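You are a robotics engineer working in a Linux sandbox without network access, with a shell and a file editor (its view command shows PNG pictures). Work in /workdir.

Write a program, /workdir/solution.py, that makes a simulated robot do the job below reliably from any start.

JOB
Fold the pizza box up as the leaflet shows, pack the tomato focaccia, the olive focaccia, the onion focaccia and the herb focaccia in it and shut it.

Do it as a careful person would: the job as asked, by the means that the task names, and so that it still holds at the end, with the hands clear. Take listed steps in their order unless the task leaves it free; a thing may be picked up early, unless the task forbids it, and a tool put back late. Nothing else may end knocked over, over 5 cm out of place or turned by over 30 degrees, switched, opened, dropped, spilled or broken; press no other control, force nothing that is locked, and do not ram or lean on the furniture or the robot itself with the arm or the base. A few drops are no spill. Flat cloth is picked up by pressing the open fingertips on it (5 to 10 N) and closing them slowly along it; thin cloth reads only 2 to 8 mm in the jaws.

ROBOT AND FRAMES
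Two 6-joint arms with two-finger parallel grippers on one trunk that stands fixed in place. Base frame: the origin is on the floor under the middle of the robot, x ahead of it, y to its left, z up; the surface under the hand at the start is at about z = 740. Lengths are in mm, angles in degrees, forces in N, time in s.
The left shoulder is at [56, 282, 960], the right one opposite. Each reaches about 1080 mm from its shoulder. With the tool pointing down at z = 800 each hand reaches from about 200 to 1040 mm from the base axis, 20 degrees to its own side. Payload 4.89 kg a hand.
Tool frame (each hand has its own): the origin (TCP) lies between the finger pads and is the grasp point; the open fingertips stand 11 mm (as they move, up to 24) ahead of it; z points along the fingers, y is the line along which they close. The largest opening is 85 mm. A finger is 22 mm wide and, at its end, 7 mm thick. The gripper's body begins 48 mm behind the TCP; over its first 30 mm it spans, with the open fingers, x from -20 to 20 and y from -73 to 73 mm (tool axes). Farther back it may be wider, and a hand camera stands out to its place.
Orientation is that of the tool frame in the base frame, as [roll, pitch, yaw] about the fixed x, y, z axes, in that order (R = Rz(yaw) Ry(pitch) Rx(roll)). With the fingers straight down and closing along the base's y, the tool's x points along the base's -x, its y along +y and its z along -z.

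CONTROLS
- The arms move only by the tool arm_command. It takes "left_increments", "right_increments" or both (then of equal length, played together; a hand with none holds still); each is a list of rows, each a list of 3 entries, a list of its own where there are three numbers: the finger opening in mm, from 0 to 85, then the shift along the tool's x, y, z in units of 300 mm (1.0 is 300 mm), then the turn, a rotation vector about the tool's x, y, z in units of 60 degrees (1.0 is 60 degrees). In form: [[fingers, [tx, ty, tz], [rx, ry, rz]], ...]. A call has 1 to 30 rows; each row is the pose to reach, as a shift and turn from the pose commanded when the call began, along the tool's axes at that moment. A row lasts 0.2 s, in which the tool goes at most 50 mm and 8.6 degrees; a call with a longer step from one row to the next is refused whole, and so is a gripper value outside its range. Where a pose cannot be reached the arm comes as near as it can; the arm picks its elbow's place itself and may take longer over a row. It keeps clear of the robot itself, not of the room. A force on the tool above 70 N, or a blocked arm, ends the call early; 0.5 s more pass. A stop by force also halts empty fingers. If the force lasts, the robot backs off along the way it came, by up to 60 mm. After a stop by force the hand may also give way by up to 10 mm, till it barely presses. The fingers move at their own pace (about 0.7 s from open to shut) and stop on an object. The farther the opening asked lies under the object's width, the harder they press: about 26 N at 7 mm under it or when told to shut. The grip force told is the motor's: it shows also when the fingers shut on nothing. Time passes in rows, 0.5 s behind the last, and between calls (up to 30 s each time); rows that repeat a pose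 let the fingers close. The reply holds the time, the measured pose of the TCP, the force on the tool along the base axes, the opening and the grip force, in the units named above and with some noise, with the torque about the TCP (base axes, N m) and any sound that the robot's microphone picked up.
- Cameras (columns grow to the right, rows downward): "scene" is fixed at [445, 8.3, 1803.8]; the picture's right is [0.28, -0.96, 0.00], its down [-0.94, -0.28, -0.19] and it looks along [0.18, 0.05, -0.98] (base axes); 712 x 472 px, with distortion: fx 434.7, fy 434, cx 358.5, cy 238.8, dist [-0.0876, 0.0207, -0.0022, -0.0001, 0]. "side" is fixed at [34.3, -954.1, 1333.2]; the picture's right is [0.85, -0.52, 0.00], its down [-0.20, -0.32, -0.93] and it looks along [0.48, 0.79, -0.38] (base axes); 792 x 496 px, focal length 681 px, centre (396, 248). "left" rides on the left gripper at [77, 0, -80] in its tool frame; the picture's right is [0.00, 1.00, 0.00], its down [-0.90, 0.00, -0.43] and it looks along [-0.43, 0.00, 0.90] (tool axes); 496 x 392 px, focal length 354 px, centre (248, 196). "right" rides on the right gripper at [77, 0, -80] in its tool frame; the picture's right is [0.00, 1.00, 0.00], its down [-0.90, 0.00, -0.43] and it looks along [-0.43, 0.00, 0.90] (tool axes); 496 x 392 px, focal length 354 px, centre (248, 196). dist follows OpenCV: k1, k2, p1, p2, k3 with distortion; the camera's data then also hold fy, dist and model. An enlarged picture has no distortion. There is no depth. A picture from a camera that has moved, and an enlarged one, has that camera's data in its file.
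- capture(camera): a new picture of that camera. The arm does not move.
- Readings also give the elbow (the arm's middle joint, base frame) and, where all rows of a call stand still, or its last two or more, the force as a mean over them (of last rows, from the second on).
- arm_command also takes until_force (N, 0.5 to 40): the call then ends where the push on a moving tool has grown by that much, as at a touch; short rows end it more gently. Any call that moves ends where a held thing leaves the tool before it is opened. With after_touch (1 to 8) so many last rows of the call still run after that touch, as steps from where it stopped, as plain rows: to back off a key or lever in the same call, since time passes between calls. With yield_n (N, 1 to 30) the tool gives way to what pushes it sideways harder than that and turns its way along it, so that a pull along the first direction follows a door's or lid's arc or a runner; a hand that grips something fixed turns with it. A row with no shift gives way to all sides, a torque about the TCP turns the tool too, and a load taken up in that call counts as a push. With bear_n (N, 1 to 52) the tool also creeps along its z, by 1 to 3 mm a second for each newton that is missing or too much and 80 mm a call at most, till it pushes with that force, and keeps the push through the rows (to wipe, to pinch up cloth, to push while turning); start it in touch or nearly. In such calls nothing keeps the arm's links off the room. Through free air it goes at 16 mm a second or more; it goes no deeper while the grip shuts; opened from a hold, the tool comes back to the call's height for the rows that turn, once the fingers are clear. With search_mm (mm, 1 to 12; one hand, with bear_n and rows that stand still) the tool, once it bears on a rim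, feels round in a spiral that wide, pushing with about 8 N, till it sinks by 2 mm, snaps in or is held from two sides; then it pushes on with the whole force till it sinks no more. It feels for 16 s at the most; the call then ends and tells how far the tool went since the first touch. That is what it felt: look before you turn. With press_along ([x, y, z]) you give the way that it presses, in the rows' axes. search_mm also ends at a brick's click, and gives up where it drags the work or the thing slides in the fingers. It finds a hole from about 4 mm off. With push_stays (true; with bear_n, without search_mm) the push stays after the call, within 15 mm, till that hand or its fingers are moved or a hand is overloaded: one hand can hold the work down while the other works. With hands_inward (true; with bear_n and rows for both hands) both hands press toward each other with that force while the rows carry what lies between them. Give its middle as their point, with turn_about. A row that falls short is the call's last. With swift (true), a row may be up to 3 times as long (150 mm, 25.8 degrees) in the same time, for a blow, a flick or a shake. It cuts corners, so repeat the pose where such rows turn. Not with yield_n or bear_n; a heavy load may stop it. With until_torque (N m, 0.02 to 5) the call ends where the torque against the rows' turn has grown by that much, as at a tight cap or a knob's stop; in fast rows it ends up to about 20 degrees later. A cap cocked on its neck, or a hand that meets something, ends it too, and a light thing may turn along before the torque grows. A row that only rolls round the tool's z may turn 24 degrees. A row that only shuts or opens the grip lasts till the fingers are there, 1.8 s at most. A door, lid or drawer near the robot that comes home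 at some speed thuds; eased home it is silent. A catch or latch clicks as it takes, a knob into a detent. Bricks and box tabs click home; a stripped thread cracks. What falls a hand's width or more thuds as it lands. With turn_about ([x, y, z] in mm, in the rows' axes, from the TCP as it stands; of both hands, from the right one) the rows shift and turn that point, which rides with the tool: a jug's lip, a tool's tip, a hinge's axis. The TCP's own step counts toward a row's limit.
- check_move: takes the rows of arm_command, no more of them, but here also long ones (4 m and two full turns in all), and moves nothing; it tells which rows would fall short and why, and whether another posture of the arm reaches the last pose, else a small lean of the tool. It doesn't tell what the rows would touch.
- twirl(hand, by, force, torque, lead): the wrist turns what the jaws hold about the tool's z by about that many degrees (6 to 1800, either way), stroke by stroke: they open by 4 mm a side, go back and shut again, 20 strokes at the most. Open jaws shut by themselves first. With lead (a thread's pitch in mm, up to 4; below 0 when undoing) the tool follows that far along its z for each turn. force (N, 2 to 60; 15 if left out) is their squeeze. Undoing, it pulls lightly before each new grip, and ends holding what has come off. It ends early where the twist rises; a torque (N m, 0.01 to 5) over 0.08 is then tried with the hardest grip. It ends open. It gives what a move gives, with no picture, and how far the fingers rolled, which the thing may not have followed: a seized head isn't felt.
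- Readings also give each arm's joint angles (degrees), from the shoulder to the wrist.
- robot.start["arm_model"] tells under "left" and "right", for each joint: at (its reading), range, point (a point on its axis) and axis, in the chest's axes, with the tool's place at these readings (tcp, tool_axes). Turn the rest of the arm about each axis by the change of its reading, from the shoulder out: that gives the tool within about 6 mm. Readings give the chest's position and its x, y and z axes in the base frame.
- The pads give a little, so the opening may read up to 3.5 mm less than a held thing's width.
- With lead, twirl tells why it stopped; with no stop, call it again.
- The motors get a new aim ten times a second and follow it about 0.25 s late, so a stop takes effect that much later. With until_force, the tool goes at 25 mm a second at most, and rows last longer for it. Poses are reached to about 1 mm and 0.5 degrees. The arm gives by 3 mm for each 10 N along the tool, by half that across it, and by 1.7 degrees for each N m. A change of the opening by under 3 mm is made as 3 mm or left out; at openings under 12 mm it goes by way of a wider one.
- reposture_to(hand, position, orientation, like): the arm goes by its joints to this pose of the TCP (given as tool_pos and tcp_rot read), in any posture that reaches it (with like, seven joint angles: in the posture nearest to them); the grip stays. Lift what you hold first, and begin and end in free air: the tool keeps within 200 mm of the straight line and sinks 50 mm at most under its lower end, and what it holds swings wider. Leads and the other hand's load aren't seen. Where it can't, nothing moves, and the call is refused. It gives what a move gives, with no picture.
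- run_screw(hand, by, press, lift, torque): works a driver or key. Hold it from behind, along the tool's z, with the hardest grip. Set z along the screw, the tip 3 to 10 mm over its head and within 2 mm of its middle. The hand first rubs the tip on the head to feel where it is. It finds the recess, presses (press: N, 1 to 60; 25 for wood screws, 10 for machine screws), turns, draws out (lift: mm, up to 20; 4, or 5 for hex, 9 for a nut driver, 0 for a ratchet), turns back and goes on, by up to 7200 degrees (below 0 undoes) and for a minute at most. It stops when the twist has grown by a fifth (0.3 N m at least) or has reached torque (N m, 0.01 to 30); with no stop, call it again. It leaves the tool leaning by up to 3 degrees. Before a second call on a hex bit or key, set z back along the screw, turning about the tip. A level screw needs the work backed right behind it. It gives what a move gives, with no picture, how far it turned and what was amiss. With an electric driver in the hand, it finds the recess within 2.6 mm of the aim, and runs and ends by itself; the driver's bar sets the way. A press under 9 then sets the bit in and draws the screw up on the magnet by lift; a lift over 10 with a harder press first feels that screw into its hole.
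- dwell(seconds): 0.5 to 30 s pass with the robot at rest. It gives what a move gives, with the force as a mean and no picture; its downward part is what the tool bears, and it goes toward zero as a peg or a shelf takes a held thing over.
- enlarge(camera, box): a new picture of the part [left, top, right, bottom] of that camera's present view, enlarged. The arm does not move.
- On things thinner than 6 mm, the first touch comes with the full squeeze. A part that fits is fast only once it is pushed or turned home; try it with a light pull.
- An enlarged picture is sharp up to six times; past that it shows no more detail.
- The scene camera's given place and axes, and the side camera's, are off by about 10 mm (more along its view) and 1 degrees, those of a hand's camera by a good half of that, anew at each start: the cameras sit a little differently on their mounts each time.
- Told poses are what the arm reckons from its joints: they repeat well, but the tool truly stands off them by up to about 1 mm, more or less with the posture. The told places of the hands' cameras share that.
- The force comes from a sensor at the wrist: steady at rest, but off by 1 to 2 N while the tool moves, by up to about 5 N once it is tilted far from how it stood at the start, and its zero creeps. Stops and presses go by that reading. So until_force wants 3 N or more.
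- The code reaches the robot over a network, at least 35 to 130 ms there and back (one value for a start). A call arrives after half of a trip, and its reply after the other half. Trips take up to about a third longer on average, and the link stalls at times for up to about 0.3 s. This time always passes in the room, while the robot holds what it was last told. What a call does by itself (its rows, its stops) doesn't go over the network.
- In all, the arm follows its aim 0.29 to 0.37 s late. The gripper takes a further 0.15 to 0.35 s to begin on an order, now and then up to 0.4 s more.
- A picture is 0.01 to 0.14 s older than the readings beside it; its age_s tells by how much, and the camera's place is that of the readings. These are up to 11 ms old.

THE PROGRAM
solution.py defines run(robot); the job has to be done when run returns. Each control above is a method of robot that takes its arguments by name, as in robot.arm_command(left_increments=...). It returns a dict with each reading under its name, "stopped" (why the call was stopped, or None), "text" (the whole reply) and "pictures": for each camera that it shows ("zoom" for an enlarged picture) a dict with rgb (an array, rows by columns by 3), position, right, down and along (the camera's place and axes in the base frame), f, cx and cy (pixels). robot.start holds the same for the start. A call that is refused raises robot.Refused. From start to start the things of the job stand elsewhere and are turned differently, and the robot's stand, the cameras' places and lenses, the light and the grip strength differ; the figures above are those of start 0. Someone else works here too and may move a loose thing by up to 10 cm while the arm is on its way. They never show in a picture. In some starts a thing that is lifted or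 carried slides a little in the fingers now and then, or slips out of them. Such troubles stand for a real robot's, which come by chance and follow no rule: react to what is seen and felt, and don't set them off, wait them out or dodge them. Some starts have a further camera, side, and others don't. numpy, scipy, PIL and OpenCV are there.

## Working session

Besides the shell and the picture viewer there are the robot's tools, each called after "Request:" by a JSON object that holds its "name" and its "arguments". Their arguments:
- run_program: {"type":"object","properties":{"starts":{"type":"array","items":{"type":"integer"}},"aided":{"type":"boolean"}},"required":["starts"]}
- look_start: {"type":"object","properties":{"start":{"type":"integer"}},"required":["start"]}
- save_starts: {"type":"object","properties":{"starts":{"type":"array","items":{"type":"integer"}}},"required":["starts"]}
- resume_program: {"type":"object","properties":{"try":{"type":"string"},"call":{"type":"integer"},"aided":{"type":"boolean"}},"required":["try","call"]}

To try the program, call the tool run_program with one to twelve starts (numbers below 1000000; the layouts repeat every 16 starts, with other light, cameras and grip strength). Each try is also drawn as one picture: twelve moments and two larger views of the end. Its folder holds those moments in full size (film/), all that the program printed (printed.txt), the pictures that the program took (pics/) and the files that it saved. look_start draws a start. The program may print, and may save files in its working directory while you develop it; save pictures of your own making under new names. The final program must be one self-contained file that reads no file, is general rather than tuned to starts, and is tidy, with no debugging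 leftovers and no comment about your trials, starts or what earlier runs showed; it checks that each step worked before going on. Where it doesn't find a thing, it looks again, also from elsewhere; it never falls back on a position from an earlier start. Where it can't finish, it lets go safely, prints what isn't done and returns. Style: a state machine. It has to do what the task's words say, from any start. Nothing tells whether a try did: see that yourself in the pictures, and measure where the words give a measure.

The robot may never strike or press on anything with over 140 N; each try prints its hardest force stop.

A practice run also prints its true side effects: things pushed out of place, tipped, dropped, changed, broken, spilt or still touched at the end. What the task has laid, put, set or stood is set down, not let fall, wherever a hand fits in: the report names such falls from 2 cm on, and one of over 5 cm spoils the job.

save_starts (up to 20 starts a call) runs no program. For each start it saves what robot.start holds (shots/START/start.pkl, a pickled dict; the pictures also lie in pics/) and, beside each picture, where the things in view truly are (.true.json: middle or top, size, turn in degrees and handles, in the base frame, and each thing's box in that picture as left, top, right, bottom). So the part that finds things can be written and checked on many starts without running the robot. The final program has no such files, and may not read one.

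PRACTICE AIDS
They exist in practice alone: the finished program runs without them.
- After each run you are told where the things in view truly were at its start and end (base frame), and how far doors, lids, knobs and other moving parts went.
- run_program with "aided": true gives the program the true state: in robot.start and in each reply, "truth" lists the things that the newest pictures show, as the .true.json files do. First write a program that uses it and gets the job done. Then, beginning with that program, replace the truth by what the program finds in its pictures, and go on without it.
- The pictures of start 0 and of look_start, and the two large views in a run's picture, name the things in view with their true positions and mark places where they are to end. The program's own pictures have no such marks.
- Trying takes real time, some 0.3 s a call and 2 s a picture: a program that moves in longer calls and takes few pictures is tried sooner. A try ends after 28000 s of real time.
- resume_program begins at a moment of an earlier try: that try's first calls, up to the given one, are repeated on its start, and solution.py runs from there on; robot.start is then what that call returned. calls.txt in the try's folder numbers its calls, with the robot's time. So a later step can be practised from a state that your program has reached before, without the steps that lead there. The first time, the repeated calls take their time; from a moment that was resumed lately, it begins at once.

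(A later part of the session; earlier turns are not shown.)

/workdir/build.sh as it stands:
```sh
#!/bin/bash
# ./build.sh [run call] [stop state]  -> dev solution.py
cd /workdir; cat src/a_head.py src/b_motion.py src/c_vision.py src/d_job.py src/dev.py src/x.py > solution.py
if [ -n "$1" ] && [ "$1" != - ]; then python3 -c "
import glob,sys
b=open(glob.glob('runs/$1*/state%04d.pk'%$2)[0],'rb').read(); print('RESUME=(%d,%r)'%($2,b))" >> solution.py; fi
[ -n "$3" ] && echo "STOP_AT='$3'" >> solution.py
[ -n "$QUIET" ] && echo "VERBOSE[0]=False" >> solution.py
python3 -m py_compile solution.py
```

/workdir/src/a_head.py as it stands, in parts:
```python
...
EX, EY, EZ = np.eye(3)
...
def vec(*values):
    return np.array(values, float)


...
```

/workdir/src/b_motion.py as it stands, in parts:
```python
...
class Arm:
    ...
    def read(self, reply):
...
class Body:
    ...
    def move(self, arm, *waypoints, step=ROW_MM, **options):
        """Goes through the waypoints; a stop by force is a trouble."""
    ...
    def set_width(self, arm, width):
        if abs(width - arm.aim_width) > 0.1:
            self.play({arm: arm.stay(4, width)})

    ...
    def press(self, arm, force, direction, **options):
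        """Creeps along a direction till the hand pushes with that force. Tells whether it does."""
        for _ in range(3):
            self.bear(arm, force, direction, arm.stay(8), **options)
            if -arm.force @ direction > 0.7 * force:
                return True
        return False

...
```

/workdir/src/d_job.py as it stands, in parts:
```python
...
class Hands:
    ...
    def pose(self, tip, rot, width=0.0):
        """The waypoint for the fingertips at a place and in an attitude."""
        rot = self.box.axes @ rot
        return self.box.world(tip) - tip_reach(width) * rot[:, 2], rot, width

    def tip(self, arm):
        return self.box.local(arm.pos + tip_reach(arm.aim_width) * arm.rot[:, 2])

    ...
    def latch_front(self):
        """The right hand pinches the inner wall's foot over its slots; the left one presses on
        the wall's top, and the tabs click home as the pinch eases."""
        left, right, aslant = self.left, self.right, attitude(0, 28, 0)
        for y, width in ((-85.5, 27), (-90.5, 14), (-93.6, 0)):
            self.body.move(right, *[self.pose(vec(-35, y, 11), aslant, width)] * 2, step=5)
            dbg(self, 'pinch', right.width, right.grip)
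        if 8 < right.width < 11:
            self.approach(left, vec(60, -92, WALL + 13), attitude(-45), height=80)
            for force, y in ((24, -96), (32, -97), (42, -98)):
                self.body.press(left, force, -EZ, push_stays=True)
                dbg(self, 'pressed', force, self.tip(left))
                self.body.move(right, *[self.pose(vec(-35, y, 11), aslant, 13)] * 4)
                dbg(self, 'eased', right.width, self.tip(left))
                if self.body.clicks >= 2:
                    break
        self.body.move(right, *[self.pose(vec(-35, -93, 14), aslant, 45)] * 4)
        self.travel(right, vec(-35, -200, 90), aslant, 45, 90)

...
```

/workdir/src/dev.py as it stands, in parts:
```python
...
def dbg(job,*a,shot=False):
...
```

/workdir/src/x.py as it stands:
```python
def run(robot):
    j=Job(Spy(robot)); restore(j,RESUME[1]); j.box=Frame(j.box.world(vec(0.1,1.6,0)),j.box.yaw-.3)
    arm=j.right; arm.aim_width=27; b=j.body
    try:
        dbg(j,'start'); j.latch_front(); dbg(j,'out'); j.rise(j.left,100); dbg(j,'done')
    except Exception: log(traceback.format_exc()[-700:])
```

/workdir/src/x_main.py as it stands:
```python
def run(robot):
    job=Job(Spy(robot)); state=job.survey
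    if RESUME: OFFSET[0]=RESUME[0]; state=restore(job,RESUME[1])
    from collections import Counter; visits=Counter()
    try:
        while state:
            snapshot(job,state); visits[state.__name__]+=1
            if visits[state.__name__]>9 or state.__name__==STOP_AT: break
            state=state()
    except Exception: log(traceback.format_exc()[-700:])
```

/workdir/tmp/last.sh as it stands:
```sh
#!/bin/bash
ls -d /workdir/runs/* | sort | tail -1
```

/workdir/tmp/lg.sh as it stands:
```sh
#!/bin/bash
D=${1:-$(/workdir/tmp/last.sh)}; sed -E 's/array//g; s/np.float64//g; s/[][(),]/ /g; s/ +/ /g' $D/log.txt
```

Request:
{"name": "resume_program", "arguments": {"try": "040_start6", "call": 196, "aided": true}}

```text
start 6: the program ran to its end; ended at 397 s after 29 calls; force stops 0; side effects: none; picture: runs/045_start6/film.png
truly, at the start (base frame, mm): pizza box middle [627.0, 121.0, 741.0], turned -3.0 degrees; tomato focaccia middle [767.0, -153.0, 760.0], turned -168.0 degrees; pizza box inside top [627.0, 123.0, 743.0], turned -3.0 degrees; olive focaccia middle [787.0, -231.0, 760.0], turned -174.0 degrees; onion focaccia middle [792.0, -311.0, 760.0], turned -168.0 degrees; herb focaccia middle [812.0, -389.0, 760.0], turned -174.0 degrees; pizza box left side middle [512.0, 126.0, 741.0], turned to 0.0 degrees (shut 90.0, open 0.0); pizza box left back ear middle [518.0, 247.0, 741.0], turned to 0.0 degrees (shut 90.0, open 0.0); pizza box back wall middle [633.0, 242.0, 741.0], turned to -0.0 degrees (shut 90.0, open 0.0); pizza box left front ear middle [506.0, 4.0, 741.0], turned to -0.0 degrees (shut 90.0, open 0.0); pizza box front wall middle [621.0, 0.0, 741.0], turned to -0.0 degrees (shut 90.0, open 0.0); pizza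 box left lid wing middle [533.0, 365.0, 741.0], turned to 0.0 degrees (shut 90.0, open 0.0); pizza box wall top middle [620.0, -27.0, 741.0], turned to -0.0 degrees (shut 90.0, open 0.0); pizza box right side middle [743.0, 115.0, 741.0], turned to 0.0 degrees (shut 90.0, open 0.0); pizza box lid middle [638.0, 357.0, 741.0], turned to 0.0 degrees (shut 90.0, open 0.0); pizza box right back ear middle [748.0, 236.0, 741.0], turned to 0.0 degrees (shut 90.0, open 0.0)
truly, at the end (base frame, mm): pizza box middle [595.0, 95.0, 742.0], turned 0.0 degrees; tomato focaccia middle [767.0, -153.0, 760.0], turned -168.0 degrees; pizza box inside top [595.0, 97.0, 743.0], turned 0.0 degrees; olive focaccia middle [787.0, -231.0, 760.0], turned -174.0 degrees; onion focaccia middle [792.0, -311.0, 760.0], turned -168.0 degrees; herb focaccia middle [812.0, -389.0, 760.0], turned -174.0 degrees; pizza box inner wall middle [595.0, -9.0, 793.0], turned to 70.3 degrees (shut 90.0, open 0.0); pizza box wall top middle [595.0, -31.0, 783.0], turned to 39.8 degrees (shut 90.0, open 0.0); pizza box front wall middle [595.0, -17.0, 760.0], turned to 51.6 degrees (shut 90.0, open 0.0); pizza box right side middle [689.0, 95.0, 765.0], turned to 83.0 degrees (shut 90.0, open 0.0); pizza box left front ear middle [530.0, -2.0, 769.0], turned to 83.6 degrees (shut 90.0, open 0.0); pizza box left side middle [500.0, 95.0, 766.0], turned to 83.1 degrees (shut 90.0, open 0.0); pizza box right back ear middle [662.0, 189.0, 769.0], turned to 88.0 degrees (shut 90.0, open 0.0); pizza box left back ear middle [527.0, 189.0, 769.0], turned to 87.7 degrees (shut 90.0, open 0.0); pizza box back wall middle [594.0, 216.0, 742.0], turned to -0.0 degrees (shut 90.0, open 0.0); focaccia board middle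 [789.0, -271.0, 745.0], turned -171.0 degrees
truly, parts that move: pizza box left side turns from 90 (shut) to 0 (open) degrees: 0 at the start, 0 to 88.3 on the way, 83.1 at the end; pizza box left back ear turns from 90 (shut) to 0 (open) degrees: 0 at the start, 0 to 87.8 on the way, 87.7 at the end; pizza box back wall turns from 90 (shut) to 0 (open) degrees: -0 at the start, -0.7 to -0 on the way, -0 at the end; pizza box left front ear turns from 90 (shut) to 0 (open) degrees: -0 at the start, -0 to 83.6 on the way, 83.6 at the end; pizza box front wall turns from 90 (shut) to 0 (open) degrees: -0 at the start, -0 to 90.6 on the way, 51.6 at the end; pizza box left lid wing turns from 90 (shut) to 0 (open) degrees: 0 at the start, 0 to 0 on the way, 0 at the end; pizza box wall top turns from 90 (shut) to 0 (open) degrees: -0 at the start, -0 to 71 on the way, 39.8 at the end; pizza box right side turns from 90 (shut) to 0 (open) degrees: 0 at the start, 0 to 88.3 on the way, 83 at the end
```

```bash
cd /workdir; tmp/lg.sh
```

```text
 #0 start | IW=98 WT=51 FW=88 fB=88 nB=88 fS=86 nS=86 | R 0.5 -84.7 21. F -0.4 2.4 1.5 
 #2 pinch 27.6 1.2 | IW=110 WT=49 | R -35.3 -86. 10. F 1.8 1.2 2.4 
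 #4 pinch 14.3 1.6 | IW=120 WT=52 FW=90 | R -36.1 -90.5 9.2 F 0.5 2.2 1.5 
 STOP stopped in row 2 right hand : the held thing left the tool; the commanded pose is now the measured one
 #7 pinch 9.3 32.1 | WT=58 | R -36.3 -92.7 9. F -2.1 2.9 -3. 
 #12 pressed 24 60.4 -91.7 53.9 | WT=60 fS=88 nS=88 | R -34.2 -94.1 9.3 F 2.4 -2.1 -4. 
 #14 eased 13.6 60.4 -92.1 52.9 | IW=106 WT=70 | R -33.9 -94.8 12.5 F 0.7 2. 2.7 
 #16 pressed 32 60.5 -92.4 52.8 | | R -34.2 -95.3 12.3 F 1.1 0.5 1.8 
 #18 eased 13.6 60.6 -92.4 52.8 | | R -34.6 -95.8 12. F 0.5 1.8 2.5 
 #20 pressed 42 60.7 -92.6 52.7 | | R -34.5 -96.1 12. F 1.4 1.8 2.4 
 #22 eased 13.6 60.9 -92.7 52.6 | | R -34.8 -96.9 11.9 F 2.3 2.6 2.3 
 #26 out | | R -35.2 -200.1 90.8 F 0.3 -0.8 1.1 
 #28 done | IW=70 WT=40 FW=52 fS=83 nS=83 nF=84 | L 60.5 -91. 79.4 F -0.1 0.2 -0.5 R -34.4 -199.9 90.4 F 0.4 -1. 1.4 
```

```bash
cd /workdir; python3 - <<'E'
p='src/d_job.py'; s=open(p).read()
a=s.index('            for force, y in ((24, -96)'); b=s.index('        self.body.move(right, *[self.pose(vec(-35, -93, 14), aslant, 45)] * 4)')
s=s[:a]+'''            for force in (24, 30, 36, 44):
                self.body.press(left, force, -EZ, push_stays=True)
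                for width in (0, 14):
                    self.body.set_width(right, width)
                    dbg(self, 'pressed', force, right.width, self.tip(left))
                if self.body.clicks >= 2:
                    break
'''+s[b:]
open(p,'w').write(s)
E
./build.sh 036_start6 165
```

```text
(no output)
```

Request:
{"name": "resume_program", "arguments": {"try": "040_start6", "call": 196, "aided": true}}

```text
start 6: the program ran to its end; ended at 396 s after 26 calls; force stops 0; side effects: none; picture: runs/046_start6/film.png
truly, at the start (base frame, mm): pizza box middle [627.0, 121.0, 741.0], turned -3.0 degrees; tomato focaccia middle [767.0, -153.0, 760.0], turned -168.0 degrees; pizza box inside top [627.0, 123.0, 743.0], turned -3.0 degrees; olive focaccia middle [787.0, -231.0, 760.0], turned -174.0 degrees; onion focaccia middle [792.0, -311.0, 760.0], turned -168.0 degrees; herb focaccia middle [812.0, -389.0, 760.0], turned -174.0 degrees; pizza box left side middle [512.0, 126.0, 741.0], turned to 0.0 degrees (shut 90.0, open 0.0); pizza box left back ear middle [518.0, 247.0, 741.0], turned to 0.0 degrees (shut 90.0, open 0.0); pizza box back wall middle [633.0, 242.0, 741.0], turned to -0.0 degrees (shut 90.0, open 0.0); pizza box left front ear middle [506.0, 4.0, 741.0], turned to -0.0 degrees (shut 90.0, open 0.0); pizza box front wall middle [621.0, 0.0, 741.0], turned to -0.0 degrees (shut 90.0, open 0.0); pizza box left lid wing middle [533.0, 365.0, 741.0], turned to 0.0 degrees (shut 90.0, open 0.0); pizza box wall top middle [620.0, -27.0, 741.0], turned to -0.0 degrees (shut 90.0, open 0.0); pizza box right side middle [743.0, 115.0, 741.0], turned to 0.0 degrees (shut 90.0, open 0.0); pizza box lid middle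 [638.0, 357.0, 741.0], turned to 0.0 degrees (shut 90.0, open 0.0); pizza box right back ear middle [748.0, 236.0, 741.0], turned to 0.0 degrees (shut 90.0, open 0.0)
truly, at the end (base frame, mm): pizza box middle [597.0, 96.0, 742.0], turned -1.0 degrees; tomato focaccia middle [767.0, -153.0, 760.0], turned -168.0 degrees; pizza box inside top [597.0, 98.0, 743.0], turned -1.0 degrees; olive focaccia middle [787.0, -231.0, 760.0], turned -174.0 degrees; onion focaccia middle [792.0, -311.0, 760.0], turned -168.0 degrees; herb focaccia middle [812.0, -389.0, 760.0], turned -174.0 degrees; pizza box wall top middle [595.0, 2.0, 790.0], turned to 87.3 degrees (shut 90.0, open 0.0); pizza box inner wall middle [595.0, 6.0, 766.0], turned to 91.9 degrees (shut 90.0, open 0.0); pizza box front wall middle [595.0, -1.0, 766.0], turned to 89.4 degrees (shut 90.0, open 0.0); pizza box right side middle [689.0, 94.0, 766.0], turned to 89.0 degrees (shut 90.0, open 0.0); pizza box left side middle [505.0, 97.0, 766.0], turned to 89.0 degrees (shut 90.0, open 0.0); pizza box right back ear middle [663.0, 189.0, 766.0], turned to 88.0 degrees (shut 90.0, open 0.0); pizza box left back ear middle [534.0, 191.0, 766.0], turned to 87.7 degrees (shut 90.0, open 0.0); pizza box back wall middle [599.0, 217.0, 742.0], turned to -0.2 degrees (shut 90.0, open 0.0); focaccia board middle [789.0, -271.0, 745.0], turned -171.0 degrees; pizza box lid middle [601.0, 332.0, 741.0], turned to 0.1 degrees (shut 90.0, open 0.0)
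truly, parts that move: pizza box left side turns from 90 (shut) to 0 (open) degrees: 0 at the start, 0 to 89 on the way, 89 at the end; pizza box left back ear turns from 90 (shut) to 0 (open) degrees: 0 at the start, 0 to 87.8 on the way, 87.7 at the end; pizza box back wall turns from 90 (shut) to 0 (open) degrees: -0 at the start, -0.7 to -0 on the way, -0.2 at the end; pizza box left front ear turns from 90 (shut) to 0 (open) degrees: -0 at the start, -0 to -0 on the way, -0 at the end; pizza box front wall turns from 90 (shut) to 0 (open) degrees: -0 at the start, -0 to 90.6 on the way, 89.4 at the end; pizza box left lid wing turns from 90 (shut) to 0 (open) degrees: 0 at the start, 0 to 0 on the way, 0 at the end; pizza box wall top turns from 90 (shut) to 0 (open) degrees: -0 at the start, -0 to 87.3 on the way, 87.3 at the end; pizza box right side turns from 90 (shut) to 0 (open) degrees: 0 at the start, 0 to 89 on the way, 89 at the end
```

```bash
cd /workdir; tmp/lg.sh
```

```text
 #0 start | IW=98 WT=51 FW=88 fB=88 nB=88 fS=86 nS=86 | R 0.5 -84.7 21. F -0.4 2.4 1.5 
 #2 pinch 27.6 1.2 | IW=110 WT=49 | R -35.3 -86. 10. F 1.8 1.2 2.4 
 #4 pinch 14.3 1.6 | IW=120 WT=52 FW=90 | R -36.1 -90.5 9.2 F 0.5 2.2 1.5 
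 STOP stopped in row 2 right hand : the held thing left the tool; the commanded pose is now the measured one
 #7 pinch 9.3 32.1 | WT=58 | R -36.3 -92.7 9. F -2.1 2.9 -3. 
 #12 pressed 24 9.3 60.8 -92.5 53.7 | WT=60 fS=88 nS=88 | R -34.3 -93.9 9.6 F 2.1 -1.9 -4.1 
 #14 pressed 24 14.3 60.6 -92.2 52.9 | IW=106 WT=70 | R -34.3 -93.6 9.3 F 0.8 0.4 1.5 
 #17 pressed 30 9.3 60.9 -91.9 52.6 | IW=108 WT=72 | R -34.3 -94.1 9.3 F -0. -3.3 1.4 
 HEARD click click
 #19 pressed 30 14.3 61.1 -92. 51.3 | IW=94 WT=86 | R -34.5 -94. 9.6 F 0.6 -1.4 1.4 
 #23 out | IW=92 WT=87 | R -35.4 -200.1 90.1 F 0.4 -0.8 1.2 
 #25 done | | L 60.1 -91.7 85.3 F -0.4 -0.1 -0.5 R -34.6 -199.4 89.7 F 0.4 -0.7 1.4 
```

```bash
cd /workdir && cp src/x_main.py src/x.py && cat build.sh && wc -l src/*.py && cat src/a_head.py src/b_motion.py
```

```text
#!/bin/bash
# ./build.sh [run call] [stop state]  -> dev solution.py
cd /workdir; cat src/a_head.py src/b_motion.py src/c_vision.py src/d_job.py src/dev.py src/x.py > solution.py
if [ -n "$1" ] && [ "$1" != - ]; then python3 -c "
import glob,sys
b=open(glob.glob('runs/$1*/state%04d.pk'%$2)[0],'rb').read(); print('RESUME=(%d,%r)'%($2,b))" >> solution.py; fi
[ -n "$3" ] && echo "STOP_AT='$3'" >> solution.py
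[ -n "$QUIET" ] && echo "VERBOSE[0]=False" >> solution.py
python3 -m py_compile solution.py
   61 src/a_head.py
  219 src/b_motion.py
  357 src/c_vision.py
  633 src/d_job.py
   97 src/dev.py
   21 src/e1.py
   47 src/e2.py
   35 src/e3.py
    7 src/e_run.py
   53 src/lib0.py
   10 src/x.py
   10 src/x_main.py
 1550 total
"""Fold a pizza box from its flat blank, pack four pieces of focaccia and shut it.

Lengths are in mm and angles in degrees. The box frame has its origin on the table under
the middle of the box's base, X away from the robot, Y toward the lid and Z up.
"""
import cv2
import numpy as np
from scipy import ndimage
from scipy.optimize import least_squares
from scipy.spatial.transform import Rotation

LEFT, RIGHT = "left", "right"
EX, EY, EZ = np.eye(3)


class Trouble(Exception):
    """A step could not be done."""


def vec(*values):
    return np.array(values, float)


def turn(axis, degrees):
    return Rotation.from_rotvec(np.asarray(axis, float) * degrees, degrees=True).as_matrix()


def sin(degrees):
    return np.sin(np.radians(degrees))


def cos(degrees):
    return np.cos(np.radians(degrees))


def wrap(degrees, period=360.0):
    return (degrees + period / 2) % period - period / 2


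def heading(v):
    return float(np.degrees(np.arctan2(v[1], v[0])))


def norm(v):
    return float(np.linalg.norm(v))


class Frame:
    """An upright frame in the robot's base frame."""

    def __init__(self, origin, yaw):
        self.origin, self.yaw = np.array(origin, float), float(yaw)
        self.axes = turn(EZ, yaw)

    def world(self, points):
        return np.asarray(points, float) @ self.axes.T + self.origin

    def local(self, points):
        return (np.asarray(points, float) - self.origin) @ self.axes


# ---------------------------------------------------------------------------- hands and arms

DOWN = np.diag([-1.0, 1.0, -1.0])
TIP = 24.0                  # the shut fingertips stand this far ahead of the TCP
TIP_HALF = vec(11.0, 6.5)   # half the cross-section of the shut fingertips
GIVE = vec(0.15, 0.15, 0.3)  # mm that the arm gives per newton, along the tool's axes
ROW_MM, ROW_DEG, ROWS = 45.0, 8.0, 30


def attitude(spin=0.0, lean=0.0, toward=0.0):
    """Fingers down, the hand turned by spin (at 0 its camera faces the robot), then leant
    so that the fingers point toward the given heading."""
    return turn(vec(sin(toward), -cos(toward), 0), lean) @ turn(EZ, spin) @ DOWN


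def split_attitude(rot):
    """The rotation vector of the lean, and the spin."""
    axis = np.cross(-EZ, rot[:, 2])
    lean = axis / max(norm(axis), 1e-9) * np.degrees(np.arctan2(norm(axis), -rot[2, 2]))
    return lean, heading((turn(lean, -1) @ rot @ DOWN)[:, 0])


def tip_reach(width):
    """How far the fingertips stand ahead of the TCP at this opening."""
    return TIP - 57.15 * (1 - np.sqrt(1 - ((width / 2 - 5) / 57.15) ** 2)) + 0.2


class Arm:
    """One arm: its kinematics, its last readings and the pose last commanded."""

    def __init__(self, side, start):
        self.side = side
        model = start["arm_model"][side]
        chest, axes = vec(*start["chest position"]), np.array(start["chest axes"], float)
        used = [i for i, (low, high) in enumerate(model["range"]) if high > low]
        self.used = used
        self.zero = np.array(model["at"], float)[used]
        self.limits = np.array(model["range"], float)[used]
        self.points = np.array(model["point"], float)[used] @ axes + chest
        self.axes = np.array(model["axis"], float)[used] @ axes
        self.tcp = vec(*model["tcp"]) @ axes + chest
        self.tool = Rotation.from_matrix((np.array(model["tool_axes"], float) @ axes).T).as_matrix()
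        self.read(start)
        self.aim_pos, self.aim_rot = self.pos, self.rot
        self.aim_width = float(np.clip(self.width, 0, 85))
        self.bias = np.zeros(3)
        self.holding = False

    def read(self, reply):
        s = self.side
        self.pos = vec(*reply[s + "_tool_pos"])
        self.rot = Rotation.from_euler("xyz", reply[s + "_tcp_rot"], degrees=True).as_matrix()
        self.raw_force = vec(*reply[s + "_ft_force"])
        self.width = float(reply[s + "_width"])
        self.grip = float(reply[s + "_gripper_force"])
        self.joints = np.array(reply[s + "_joint angles"], float)[self.used]

    @property
    def force(self):
        return self.raw_force - self.bias

    @property
    def tip(self):
        return self.pos + TIP * self.rot[:, 2]

    def tare(self):
        self.bias = self.raw_force

    def chain(self, joints):
        """The joints' points and axes and the tool's pose at these joint angles."""
        rot, shift, points, axes = np.eye(3), np.zeros(3), [], []
        for point, axis, angle in zip(self.points, self.axes, joints - self.zero):
            points.append(rot @ point + shift)
            axes.append(rot @ axis)
            step = cv2.Rodrigues(axis * np.radians(angle))[0]
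            rot, shift = rot @ step, rot @ (point - step @ point) + shift
        return np.array(points), np.array(axes), rot @ self.tcp + shift, rot @ self.tool

    def solve(self, pos, rot, joints=None):
        """Joint angles for a pose in the arm's usual posture, or None if it is out of reach."""
        if joints is None:
            joints = self.zero.copy()
            out = heading(pos - self.points[0]) - heading(self.tcp - self.points[0])
            joints[0] += out * self.axes[0, 2]
            spun = self.spin(pos, rot) - self.spin(self.tcp, self.tool) - out
            joints[5] += spun * np.sign(self.axes[5, 2])
        for _ in range(40):
            points, axes, at, facing = self.chain(joints)
            miss = np.r_[pos - at, 200 * cv2.Rodrigues(rot @ facing.T)[0].ravel()]
            if norm(miss) < 0.2:
                return joints
            jacobian = np.vstack([np.cross(axes, at - points).T, 200 * axes.T])
            step = np.degrees(np.linalg.solve(jacobian.T @ jacobian + 30 * np.eye(6), jacobian.T @ miss))
            joints = joints + step * min(1.0, 20 / np.abs(step).max())
        return None

    def slack(self, pos, rot):
        """Degrees left to the nearest joint limit (a straight elbow is one); below 0: out of reach."""
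        joints = self.solve(pos, rot)
        if joints is None:
            return -1.0
        room = np.minimum(joints - self.limits[:, 0], self.limits[:, 1] - joints)
        room[2] -= 12
        return float(room.min())

    def spin(self, pos, rot):
        """The hand's spin, counted so that the last joint stays inside its range."""
        wrist = pos - 242 * rot[:, 2] - self.points[0]
        inward = 1 if self.side == LEFT else -1
        middle = heading(wrist) + inward * np.degrees(np.arcsin(min(1, 133 / norm(wrist[:2]))))
        return middle + wrap(split_attitude(rot)[1] - middle)

    def rows(self, waypoints, step=ROW_MM):
        """Poses, one a row, from the present aim through waypoints (position, rotation, opening)."""
        pos, rot, poses = self.aim_pos, self.aim_rot, []
        for end_pos, end_rot, width in waypoints:
            lean, end_lean = split_attitude(rot)[0], split_attitude(end_rot)[0]
            spin, end_spin = self.spin(pos, rot), self.spin(end_pos, end_rot)
            turning = np.hypot(norm(end_lean - lean), end_spin - spin) * 1.08
            count = max(1, int(np.ceil(max(norm(end_pos - pos) / step, turning / ROW_DEG))))
            for f in np.arange(1, count + 1) / count:
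                facing = turn(lean + f * (end_lean - lean), 1) @ turn(EZ, spin + f * (end_spin - spin)) @ DOWN
                poses.append((pos + f * (end_pos - pos), facing, width))
            pos, rot = end_pos, end_rot
        return poses

    def stay(self, count, width=None):
        return [(self.aim_pos, self.aim_rot, self.aim_width if width is None else width)] * count

    def increments(self, poses):
        back = self.aim_rot.T
        return [[float(width), (back @ (pos - self.aim_pos) / 300).tolist(),
                 (Rotation.from_matrix(back @ rot).as_rotvec(degrees=True) / 60).tolist()]
                for pos, rot, width in poses]

    def track(self, goal):
        """Updates the aim after a call; goal is None where the robot changed the aim itself."""
        felt = self.force if norm(self.force) > 2.5 else np.zeros(3)
        seen = self.pos - self.rot @ (GIVE * (self.rot.T @ felt))
        if goal is None:
            self.aim_pos, self.aim_rot = seen, self.rot
        elif felt.any():
            self.aim_pos, self.aim_rot = goal
        else:
            off = seen - goal[0]
            twist = Rotation.from_matrix(self.rot @ goal[1].T).as_rotvec(degrees=True)
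            self.aim_pos = goal[0] + off * (1.0 if norm(off) > 2 else 0.35)
            self.aim_rot = turn(twist, 1.0 if norm(twist) > 1 else 0.35) @ goal[1]


class Body:
    """The robot's controls in base-frame terms."""

    def __init__(self, robot):
        self.robot = robot
        self.left, self.right = Arm(LEFT, robot.start), Arm(RIGHT, robot.start)
        self.clicks = 0

    def note(self, reply):
        self.clicks += str(reply.get("heard")).count("click")
        self.left.read(reply)
        self.right.read(reply)
        return reply

    def play(self, paths, **options):
        """Plays rows of poses, given per arm. Returns why it was stopped, or None."""
        length = max(map(len, paths.values()))
        for first in range(0, length, ROWS):
            parts = {arm: (poses + poses[-1:] * length)[first:min(first + ROWS, length)]
                     for arm, poses in paths.items()}
            rows = {arm.side + "_increments": arm.increments(poses) for arm, poses in parts.items()}
            stopped = self.note(self.robot.arm_command(**rows, **options))["stopped"]
            for arm, poses in parts.items():
                arm.aim_width = poses[-1][2]
                arm.track(None if stopped or "bear_n" in options else poses[-1][:2])
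                arm.holding = bool(options.get("push_stays"))
            if stopped:
                return stopped
        return None

    def move(self, arm, *waypoints, step=ROW_MM, **options):
        """Goes through the waypoints; a stop by force is a trouble."""
        left_over = list(waypoints)
        for _ in range(4):
            stopped = self.play({arm: arm.rows(left_over, step)}, **options)
            if not stopped:
                return
            if "left the tool" not in stopped:
                raise Trouble(f"the {arm.side} hand was stopped: {stopped}")
            nearest = int(np.argmin([norm(pos - arm.pos) for pos, _, _ in left_over]))
            left_over = left_over[nearest:]
        raise Trouble(f"the {arm.side} hand was stopped again and again")

    def set_width(self, arm, width):
        if abs(width - arm.aim_width) > 0.1:
            self.play({arm: arm.stay(4, width)})

    def bear(self, arm, force, direction, poses, **options):
        """Plays rows while the hand presses along a base-frame direction."""
        along = (arm.aim_rot.T @ direction).tolist()
        return self.play({arm: poses}, bear_n=float(force), press_along=along, **options)

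    def press(self, arm, force, direction, **options):
        """Creeps along a direction till the hand pushes with that force. Tells whether it does."""
        for _ in range(3):
            self.bear(arm, force, direction, arm.stay(8), **options)
            if -arm.force @ direction > 0.7 * force:
                return True
        return False

    def wait(self, seconds):
        self.note(self.robot.dwell(seconds=seconds))

    def look(self, camera, box=None):
        if box is None:
            return self.robot.capture(camera=camera)["pictures"][camera]
        return self.robot.enlarge(camera=camera, box=[int(v) for v in box])["pictures"]["zoom"]
```

```bash
cd /workdir && cat src/c_vision.py
```

```text
# ---------------------------------------------------------------------------- the box's shape

TABLE, CARD = 740.0, 3.0
NEAR, FAR = -1, 1


class Panel:
    """A convex panel of the blank: its outline when flat, and the crease that it turns about."""

    def __init__(self, parent, hinge, out, outline):
        self.parent, self.hinge, self.axis = parent, vec(*hinge, CARD / 2), np.cross(out, EZ)
        self.corners = np.array([(x, y, z) for z in (0, CARD) for x, y in outline], float)


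def blank_panels():
    def across(*half):
        return list(half) + [(-x, y) for x, y in half[::-1]]

    panels = {
        "base": Panel(None, (0, 0), EX, across((91.5, -96.5), (91.5, 96.5))),
        "back wall": Panel("base", (0, 96.5), EY, across((92.5, 96.5), (92.5, 144.5))),
        "lid": Panel("back wall", (0, 144.5), EY, across((88.5, 144.5), (88.5, 327.5))),
        "flap": Panel("lid", (0, 327.5), EY, across((83, 327.5), (71, 368))),
        "front wall": Panel("base", (0, -96.5), -EY, across((92.5, -96.5), (92.5, -144.5))),
        "wall top": Panel("front wall", (0, -144.5), -EY, across((92.5, -144.5), (89, -151.4))),
        "inner wall": Panel("wall top", (0, -151.4), -EY, across((89, -151.4), (86, -198.5))),
    }
    for s in (NEAR, FAR):
        def mirrored(*outline):
            return [(s * x, y) for x, y in outline]

        panels["side", s] = Panel("base", (91.5 * s, 0), s * EX, mirrored(
            (91.5, -93.2), (140, -93.2), (140, 93.2), (91.5, 93.2)))
        panels["back ear", s] = Panel(("side", s), (0, 93.2), EY, mirrored(
            (95, 93.2), (138, 93.2), (138, 129), (128, 150), (95, 150)))
        panels["front ear", s] = Panel(("side", s), (0, -93.2), -EY, mirrored(
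            (95, -93.2), (138, -93.2), (138, -134), (128, -154), (95, -154)))
        panels["wing", s] = Panel("lid", (87 * s, 0), s * EX, mirrored(
            (87, 150.5), (98, 155), (109, 165), (119.5, 180), (127, 196), (127, 306), (87, 322.5)))
        panels["tab", s] = Panel("inner wall", (0, -198.5), -EY, mirrored(
            (34, -198.5), (67, -198.5), (67, -201.5), (34, -201.5)))
    return panels


PANELS = blank_panels()


def folded(angles):
    """The corners of every panel in the box frame, with the creases at these angles."""
    poses = {None: (np.eye(3), np.zeros(3))}
    for name, panel in PANELS.items():
        rot, shift = poses[panel.parent]
        step = cv2.Rodrigues(panel.axis * np.radians(angles.get(name, 0.0)))[0]
        poses[name] = rot @ step, rot @ (panel.hinge - step @ panel.hinge) + shift
    return [panel.corners @ poses[name][0].T + poses[name][1] for name, panel in PANELS.items()]


# ---------------------------------------------------------------------------- pictures

def ramp(values, zero, one):
    return np.clip((values - zero) / (one - zero), 0, 1)


def lookup(image, pixels, outside=0.0):
    """The image's values at an array of (column, row) places."""
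    rows_columns = np.moveaxis(pixels[..., ::-1], -1, 0) - 0.5
    return ndimage.map_coordinates(image.astype(np.float32), rows_columns, order=1, cval=outside)


def smoothed(picture):
    return cv2.GaussianBlur(picture["rgb"].astype(np.float32), (0, 0), 1.0) + 2


def stone_colour(pictures):
    """The colour that a camera gives the table's neutral stone, the bluest thing in its pictures."""
    pixels = np.vstack([smoothed(picture).reshape(-1, 3) for picture in pictures])
    pixels = pixels[pixels.max(1) < 252]
    stone = pixels[pixels[:, 2] > np.percentile(pixels[:, 2], 91)]
    return np.median(stone / stone[:, 1:2], 0) * np.median(stone[:, 1])


class View:
    """A picture with its camera. Its colours are told against that of the stone."""

    def __init__(self, picture, mount=None, white=None):
        self.picture = picture
        self.mount = np.zeros(6) if mount is None else mount
        self.axes = np.array([picture["right"], picture["down"], picture["along"]], float)
        self.focal = vec(picture["f"], picture.get("fy", picture["f"]))
        self.centre = vec(picture["cx"], picture["cy"])
        rgb = smoothed(picture) / (stone_colour([picture]) if white is None else white)
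        self.size = vec(*rgb.shape[1::-1])
        self.light = rgb[..., 1]
        self.red, self.yellow = np.log(rgb[..., 0] / rgb[..., 1]), np.log(rgb[..., 1] / rgb[..., 2])
        warm, ochre = rgb[..., 0] - rgb[..., 2], rgb[..., 1] - rgb[..., 2]
        self.card = ramp(warm, 0.05, 0.12) * ramp(self.yellow - self.red, -0.02, 0.03) * ramp(ochre, 0.24, 0.2)
        self.dark = (cv2.GaussianBlur(self.light, (0, 0), 2.5) < 0.36) & (cv2.GaussianBlur(warm, (0, 0), 2.5) < 0.07)
        self.bread = (ochre > 0.16) & (self.yellow > 0.28) & (self.red > 0.03) & (self.yellow - self.red > 0.04)
        self.board = (self.red > 0.16) & (self.yellow - self.red < 0.04) & (self.light < 0.5)

    def camera(self, mount=None):
        """The camera's place and axes, given how it sits on its mount (mm and degrees)."""
        mount = self.mount if mount is None else mount
        twist = cv2.Rodrigues(np.radians(mount[3:]))[0]
        return self.picture["position"] + mount[:3] @ self.axes, twist.T @ self.axes

    def project(self, points, mount=None):
        place, axes = self.camera(mount)
        local = (points - place) @ axes.T
        x, y = np.moveaxis(local[..., :2] / np.maximum(local[..., 2:], 20), -1, 0)
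        if self.picture.get("dist") is not None:
            k1, k2, p1, p2, k3 = self.picture["dist"]
            r2 = np.minimum(x * x + y * y, 2.0)
            gain = 1 + r2 * (k1 + r2 * (k2 + r2 * k3))
            x, y = (x * gain + 2 * p1 * x * y + p2 * (r2 + 2 * x * x),
                    y * gain + 2 * p2 * x * y + p1 * (r2 + 2 * y * y))
        return np.stack([x, y], -1) * self.focal + self.centre

    def on_plane(self, pixels, height):
        """Where the rays of an undistorted picture meet a level plane."""
        place, axes = self.camera()
        flat = (pixels - self.centre) / self.focal
        rays = np.concatenate([flat, np.ones_like(flat[..., :1])], -1) @ axes
        return place + rays * (height - place[2]) / rays[..., 2:]

    def sees(self, pixels, margin=0.0):
        return np.all((pixels > margin) & (pixels < self.size - margin), -1)


def hull_edges(pixels):
    """The edges of the points' convex hull: the indices of their ends, and their outward normals."""
    first = cv2.convexHull(pixels.astype(np.float32), returnPoints=False).ravel()
    second = np.roll(first, -1)
    run = pixels[second] - pixels[first]
    normals = run[:, ::-1] * vec(1, -1) / np.maximum(np.linalg.norm(run, axis=1, keepdims=True), 1e-9)
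    return first, second, normals


def outside_by(points, pixels):
    """How far the points lie outside the convex hull of the pixels."""
    first, _, normals = hull_edges(pixels)
    return (points @ normals.T - np.sum(pixels[first] * normals, 1)).max(-1)


class Outline:
    """Points of the box's expected outline in a view, each with the card's edge found near it."""

    def __init__(self, view, box, angles, reach):
        self.view = view
        shapes = [view.project(box.world(corners)) for corners in folded(angles)]
        rows, offset = [], 0
        for pixels in shapes:
            for i, j, normal in zip(*hull_edges(pixels)):
                count = min(int(norm(pixels[j] - pixels[i]) / 4), 200)
                rows += [(offset + i, offset + j, (k + 0.5) / count, *normal) for k in range(count)]
            offset += len(pixels)
        rows = np.array(rows)
        self.ends, self.share, self.normals = rows[:, :2].astype(int), rows[:, 2:3], rows[:, 3:]
        at = self.pixels(box, angles)
        beyond = at[:, None] + vec(1, 3, 6)[:, None] * self.normals[:, None]
        free = np.all([outside_by(beyond, pixels).min(1) > 0 for pixels in shapes], 0)
        hidden = lookup(view.dark, at[:, None] + vec(-5, 0, 5)[:, None] * self.normals[:, None]).max(1) > 0.5
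        self.keep(free & view.sees(at, 6) & ~hidden)
        at = self.pixels(box, angles)
        self.expected = len(at)

        steps = np.arange(-reach - 4, reach + 4.1, 0.5)
        across = at[:, None] + steps[:, None] * self.normals[:, None]
        kernel = np.r_[np.ones(8), 0, -np.ones(8)] / 8
        drop = ndimage.correlate1d(lookup(view.card, across, 0.5), kernel, axis=1)[:, 8:-8]
        best = (drop - 0.004 * np.abs(steps[8:-8])).argmax(1)
        self.found = at + steps[8:-8][best, None] * self.normals
        hidden = lookup(view.dark, self.found + 4 * self.normals, 1.0) > 0.5
        clear = (drop[np.arange(len(at)), best] > 0.55) & ~hidden
        self.found = self.found[clear]
        self.keep(clear)

    def keep(self, chosen):
        self.ends, self.share, self.normals = self.ends[chosen], self.share[chosen], self.normals[chosen]

    def pixels(self, box, angles, mount=None):
        corners = box.world(np.vstack(folded(angles)))
        points = corners[self.ends[:, 0]] * (1 - self.share) + corners[self.ends[:, 1]] * self.share
        return self.view.project(points, mount)

    def misses(self, box, angles, mount=None):
        return np.sum((self.pixels(box, angles, mount) - self.found) * self.normals, 1)


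def shifted(box, change):
    return Frame(box.origin + vec(*change[:2], 0), box.yaw + change[2])


def fit_box(views, box, angles, loose=(), reaches=(16, 8, 4, 3)):
    """Fits the box's place and the loose creases to its outline.
    Also tells how many points of the outline were found where they belong, and their share."""
    angles = dict(angles)
    for reach in reaches:
        outlines = [Outline(view, box, angles, reach) for view in views]

        def changed(change):
            return shifted(box, change), {**angles, **{n: angles[n] + d for n, d in zip(loose, change[3:])}}

        def misses(change):
            leash = change * np.r_[0.1, 0.1, 0.3, [0.15] * len(loose)]
            return np.concatenate([outline.misses(*changed(change)) for outline in outlines] + [leash])

        fit = least_squares(misses, np.zeros(3 + len(loose)), loss="cauchy", f_scale=reach / 4, max_nfev=12)
        box, angles = changed(fit.x)
    good = int(np.sum(np.abs(fit.fun[:-len(fit.x)]) < 2))
    return box, angles, good, good / max(1, sum(outline.expected for outline in outlines))


def fit_mounts(views, box):
    """Finds how the hands' cameras sit from views of the flat blank, given per hand.
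    Also tells the blank's place and the least share of its outline that agrees in a view."""
    mounts = {side: np.zeros(6) for side in views}
    for reach in (24, 12, 6, 3):
        outlines = [(k, Outline(view, box, {}, reach)) for k, side in enumerate(views) for view in views[side]]

        def misses(values):
            place, seats = shifted(box, values), values[3:].reshape(-1, 6)
            leash = (seats * np.repeat([0.5, 4.0], 3)).ravel()
            return np.concatenate([outline.misses(place, {}, seats[k]) for k, outline in outlines] + [leash])

        start = np.r_[np.zeros(3), np.concatenate(list(mounts.values()))]
        values = least_squares(misses, start, loss="soft_l1", f_scale=reach / 4, max_nfev=15).x
        box, mounts = shifted(box, values), dict(zip(views, values[3:].reshape(-1, 6)))
        for side in views:
            for view in views[side]:
                view.mount = mounts[side]
    return mounts, box, min(np.sum(np.abs(o.misses(box, {})) < 2) / max(1, o.expected) for _, o in outlines)


def grid(*axes):
    return np.stack(np.meshgrid(*axes, indexing="ij"), -1).reshape(-1, len(axes))


def search_box(view, around, angles, span, swing):
    """Searches a view for the box, within span and swing of a frame.
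    Tells the best frame, its score from 0 to 1, and the score of the given frame."""
    bodies = folded(angles)
    inner = np.vstack([0.75 * corners + 0.25 * corners.mean(0) for corners in bodies])[::2]
    floor = grid(np.arange(-180, 181, 20.0), np.arange(-240, 421, 20.0))
    gap = np.min([outside_by(floor, corners[:, :2]) for corners in bodies], 0)
    inner = np.vstack([inner, np.pad(floor[gap < -4][::3], ((0, 0), (0, 1)))])
    outer = np.pad(floor[(gap > 10) & (gap < 40)], ((0, 0), (0, 1)))
    card = cv2.GaussianBlur(view.card, (0, 0), 2)

    def scores(frame, shifts):
        means = [lookup(card, view.project(frame.world(points) + shifts[:, None])).mean(1) for points in (inner, outer)]
        return means[0] - means[1]

    best = -1.0, around
    for far, step, wide, tick in ((span, 20.0, swing, 5.0), (16, 4.0, 4.5, 1.5)):
        shifts, middle = grid(*[np.arange(-far, far + 1, step)] * 2, [0.0]), best[1]
        for yaw in np.arange(-wide, wide + 0.1, tick):
            row = scores(shifted(middle, (0, 0, yaw)), shifts)
            if row.max() > best[0]:
                best = float(row.max()), shifted(middle, (*shifts[row.argmax(), :2], yaw))
    return best[1], best[0], float(scores(around, np.zeros((1, 3)))[0])


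def guess_angles(view, box, angles, names):
    """The angles with those of the named creases chosen so that the box covers the card in view best."""
    weight = np.where(view.dark, 0, view.card - 0.5)
    before = np.array([angles.get(name, 0.0) for name in names])

    def score(values):
        cover = np.zeros(weight.shape, np.uint8)
        for corners in folded({**angles, **dict(zip(names, values))}):
            cv2.fillConvexPoly(cover, cv2.convexHull(view.project(box.world(corners)).astype(np.int32)), 1)
        return weight[cover > 0].sum() - np.abs(values - before).sum()

    best = max(grid(*[np.arange(0, 121, 4.0 * len(names))] * len(names)), key=score)
    return {**angles, **dict(zip(names, best))}


def find_edge(view, box):
    """The x of the table's near edge in front of the box, where speckled stone meets the floor."""
    grain = cv2.blur(np.abs(view.light - cv2.GaussianBlur(view.light, (0, 0), 2)), (5, 5))
    stone = (np.abs(view.red) < 0.08) & (np.abs(view.yellow) < 0.1) & ~view.dark & (grain > 0.012)
    table = stone - 1.0 * (view.red > 0.2)
    xs, ys = box.origin[0] + np.arange(-420, -20, 2.5), np.arange(-480, 480, 4.0)
    best = 0.0, None
    for slope in np.arange(-0.04, 0.041, 0.008):
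        points = grid(xs, ys, [TABLE])
        points += np.outer(points[:, 1], slope * EX) + box.origin[1] * EY
        level = lookup(table, view.project(points)).reshape(len(xs), -1).mean(1)
        rise = np.convolve(level, np.r_[np.ones(8), -np.ones(8)] / 8, "valid")
        if rise.max() > max(best[0], 0.5):
            best = rise.max(), float(xs[rise.argmax() + 8] - 1.25)
    return best[1]


def blobs_on_table(view, mask, height, edge):
    """The patches of a picture's mask over the table, each as points at that height."""
    xs, ys = np.arange(edge + 15, edge + 650, 3.0), np.arange(-750, 750, 3.0)
    points = grid(xs, ys, [height]).reshape(len(xs), len(ys), 3)
    patches = ndimage.binary_closing(lookup(mask, view.project(points)) > 0.5, iterations=2)
    labels, count = ndimage.label(ndimage.binary_opening(patches, iterations=2))
    return [points[labels == k] for k in range(1, count + 1)]


# ---------------------------------------------------------------------------- the focaccia

KINDS = ("tomato", "olive", "onion", "herb")
PIECE = vec(68.0, 48.0, 21.0)
BOARD = 10.0


def topping(red, yellow, light):
    """The kind of topping that has this colour, if any."""
    if red < -0.1:
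        return "herb"
    if red > 0.25 and yellow < 0.0:
        return "onion"
    if red > 0.55:
        return "tomato"
    return "olive" if light < 0.36 and red < 0.25 else None


def find_pieces(view, foot):
    """The frames of the pieces in a hand's view by their kinds, if they lie at that height.
    A piece that shows no topping is listed under None."""
    bread = ndimage.binary_opening(view.bread, iterations=1)
    whole = ndimage.binary_fill_holes(ndimage.binary_closing(bread, iterations=2))
    patches, count = ndimage.label(whole)
    spots, spot_count = ndimage.label(ndimage.binary_erosion(whole & ~bread))
    toppings = {}
    for k in range(1, spot_count + 1):
        spot = spots == k
        kind = topping(*(np.median(image[spot]) for image in (view.red, view.yellow, view.light)))
        if kind and spot.sum() > 5:
            place = view.on_plane(np.argwhere(spot).mean(0)[::-1] + 0.5, foot + PIECE[2])
            toppings.setdefault(kind, []).append((patches[spot][0], place))
    pieces = {}
    for kind, marks in toppings.items():
        places = np.array([place for _, place in marks])
        places = places[np.linalg.norm(places - np.median(places, 0), axis=1) < 45]
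        if len(places) >= 3:
            middle = places.mean(0)
            pieces[kind] = Frame((*middle[:2], foot), heading(np.linalg.svd(places - middle)[2][0]))
    for k in range(1, count + 1):
        pixels = np.argwhere(patches == k)[:, ::-1] + 0.5
        kinds = [kind for kind, marks in toppings.items() if sum(patch == k for patch, _ in marks) >= 3]
        middle, size, yaw = cv2.minAreaRect(view.on_plane(pixels, foot + PIECE[2] / 2)[:, :2].astype(np.float32))
        if len(kinds) < 2 and view.sees(pixels, 2).all() and 60 < max(size) < 90 and 42 < min(size) < 68:
            pieces[kinds[0] if kinds else None] = Frame((*middle, foot), yaw + 90 * (size[1] > size[0]))
    return pieces


def on_board(view, piece):
    """Whether the dark board shows around the piece."""
    ring = grid(np.linspace(-46, 46, 9), np.linspace(-36, 36, 7), [0.0])
    ring = ring[np.max(np.abs(ring[:, :2]) / vec(46, 36), 1) > 0.99]
    return lookup(view.board, view.project(piece.world(ring))).mean() > 0.2
```

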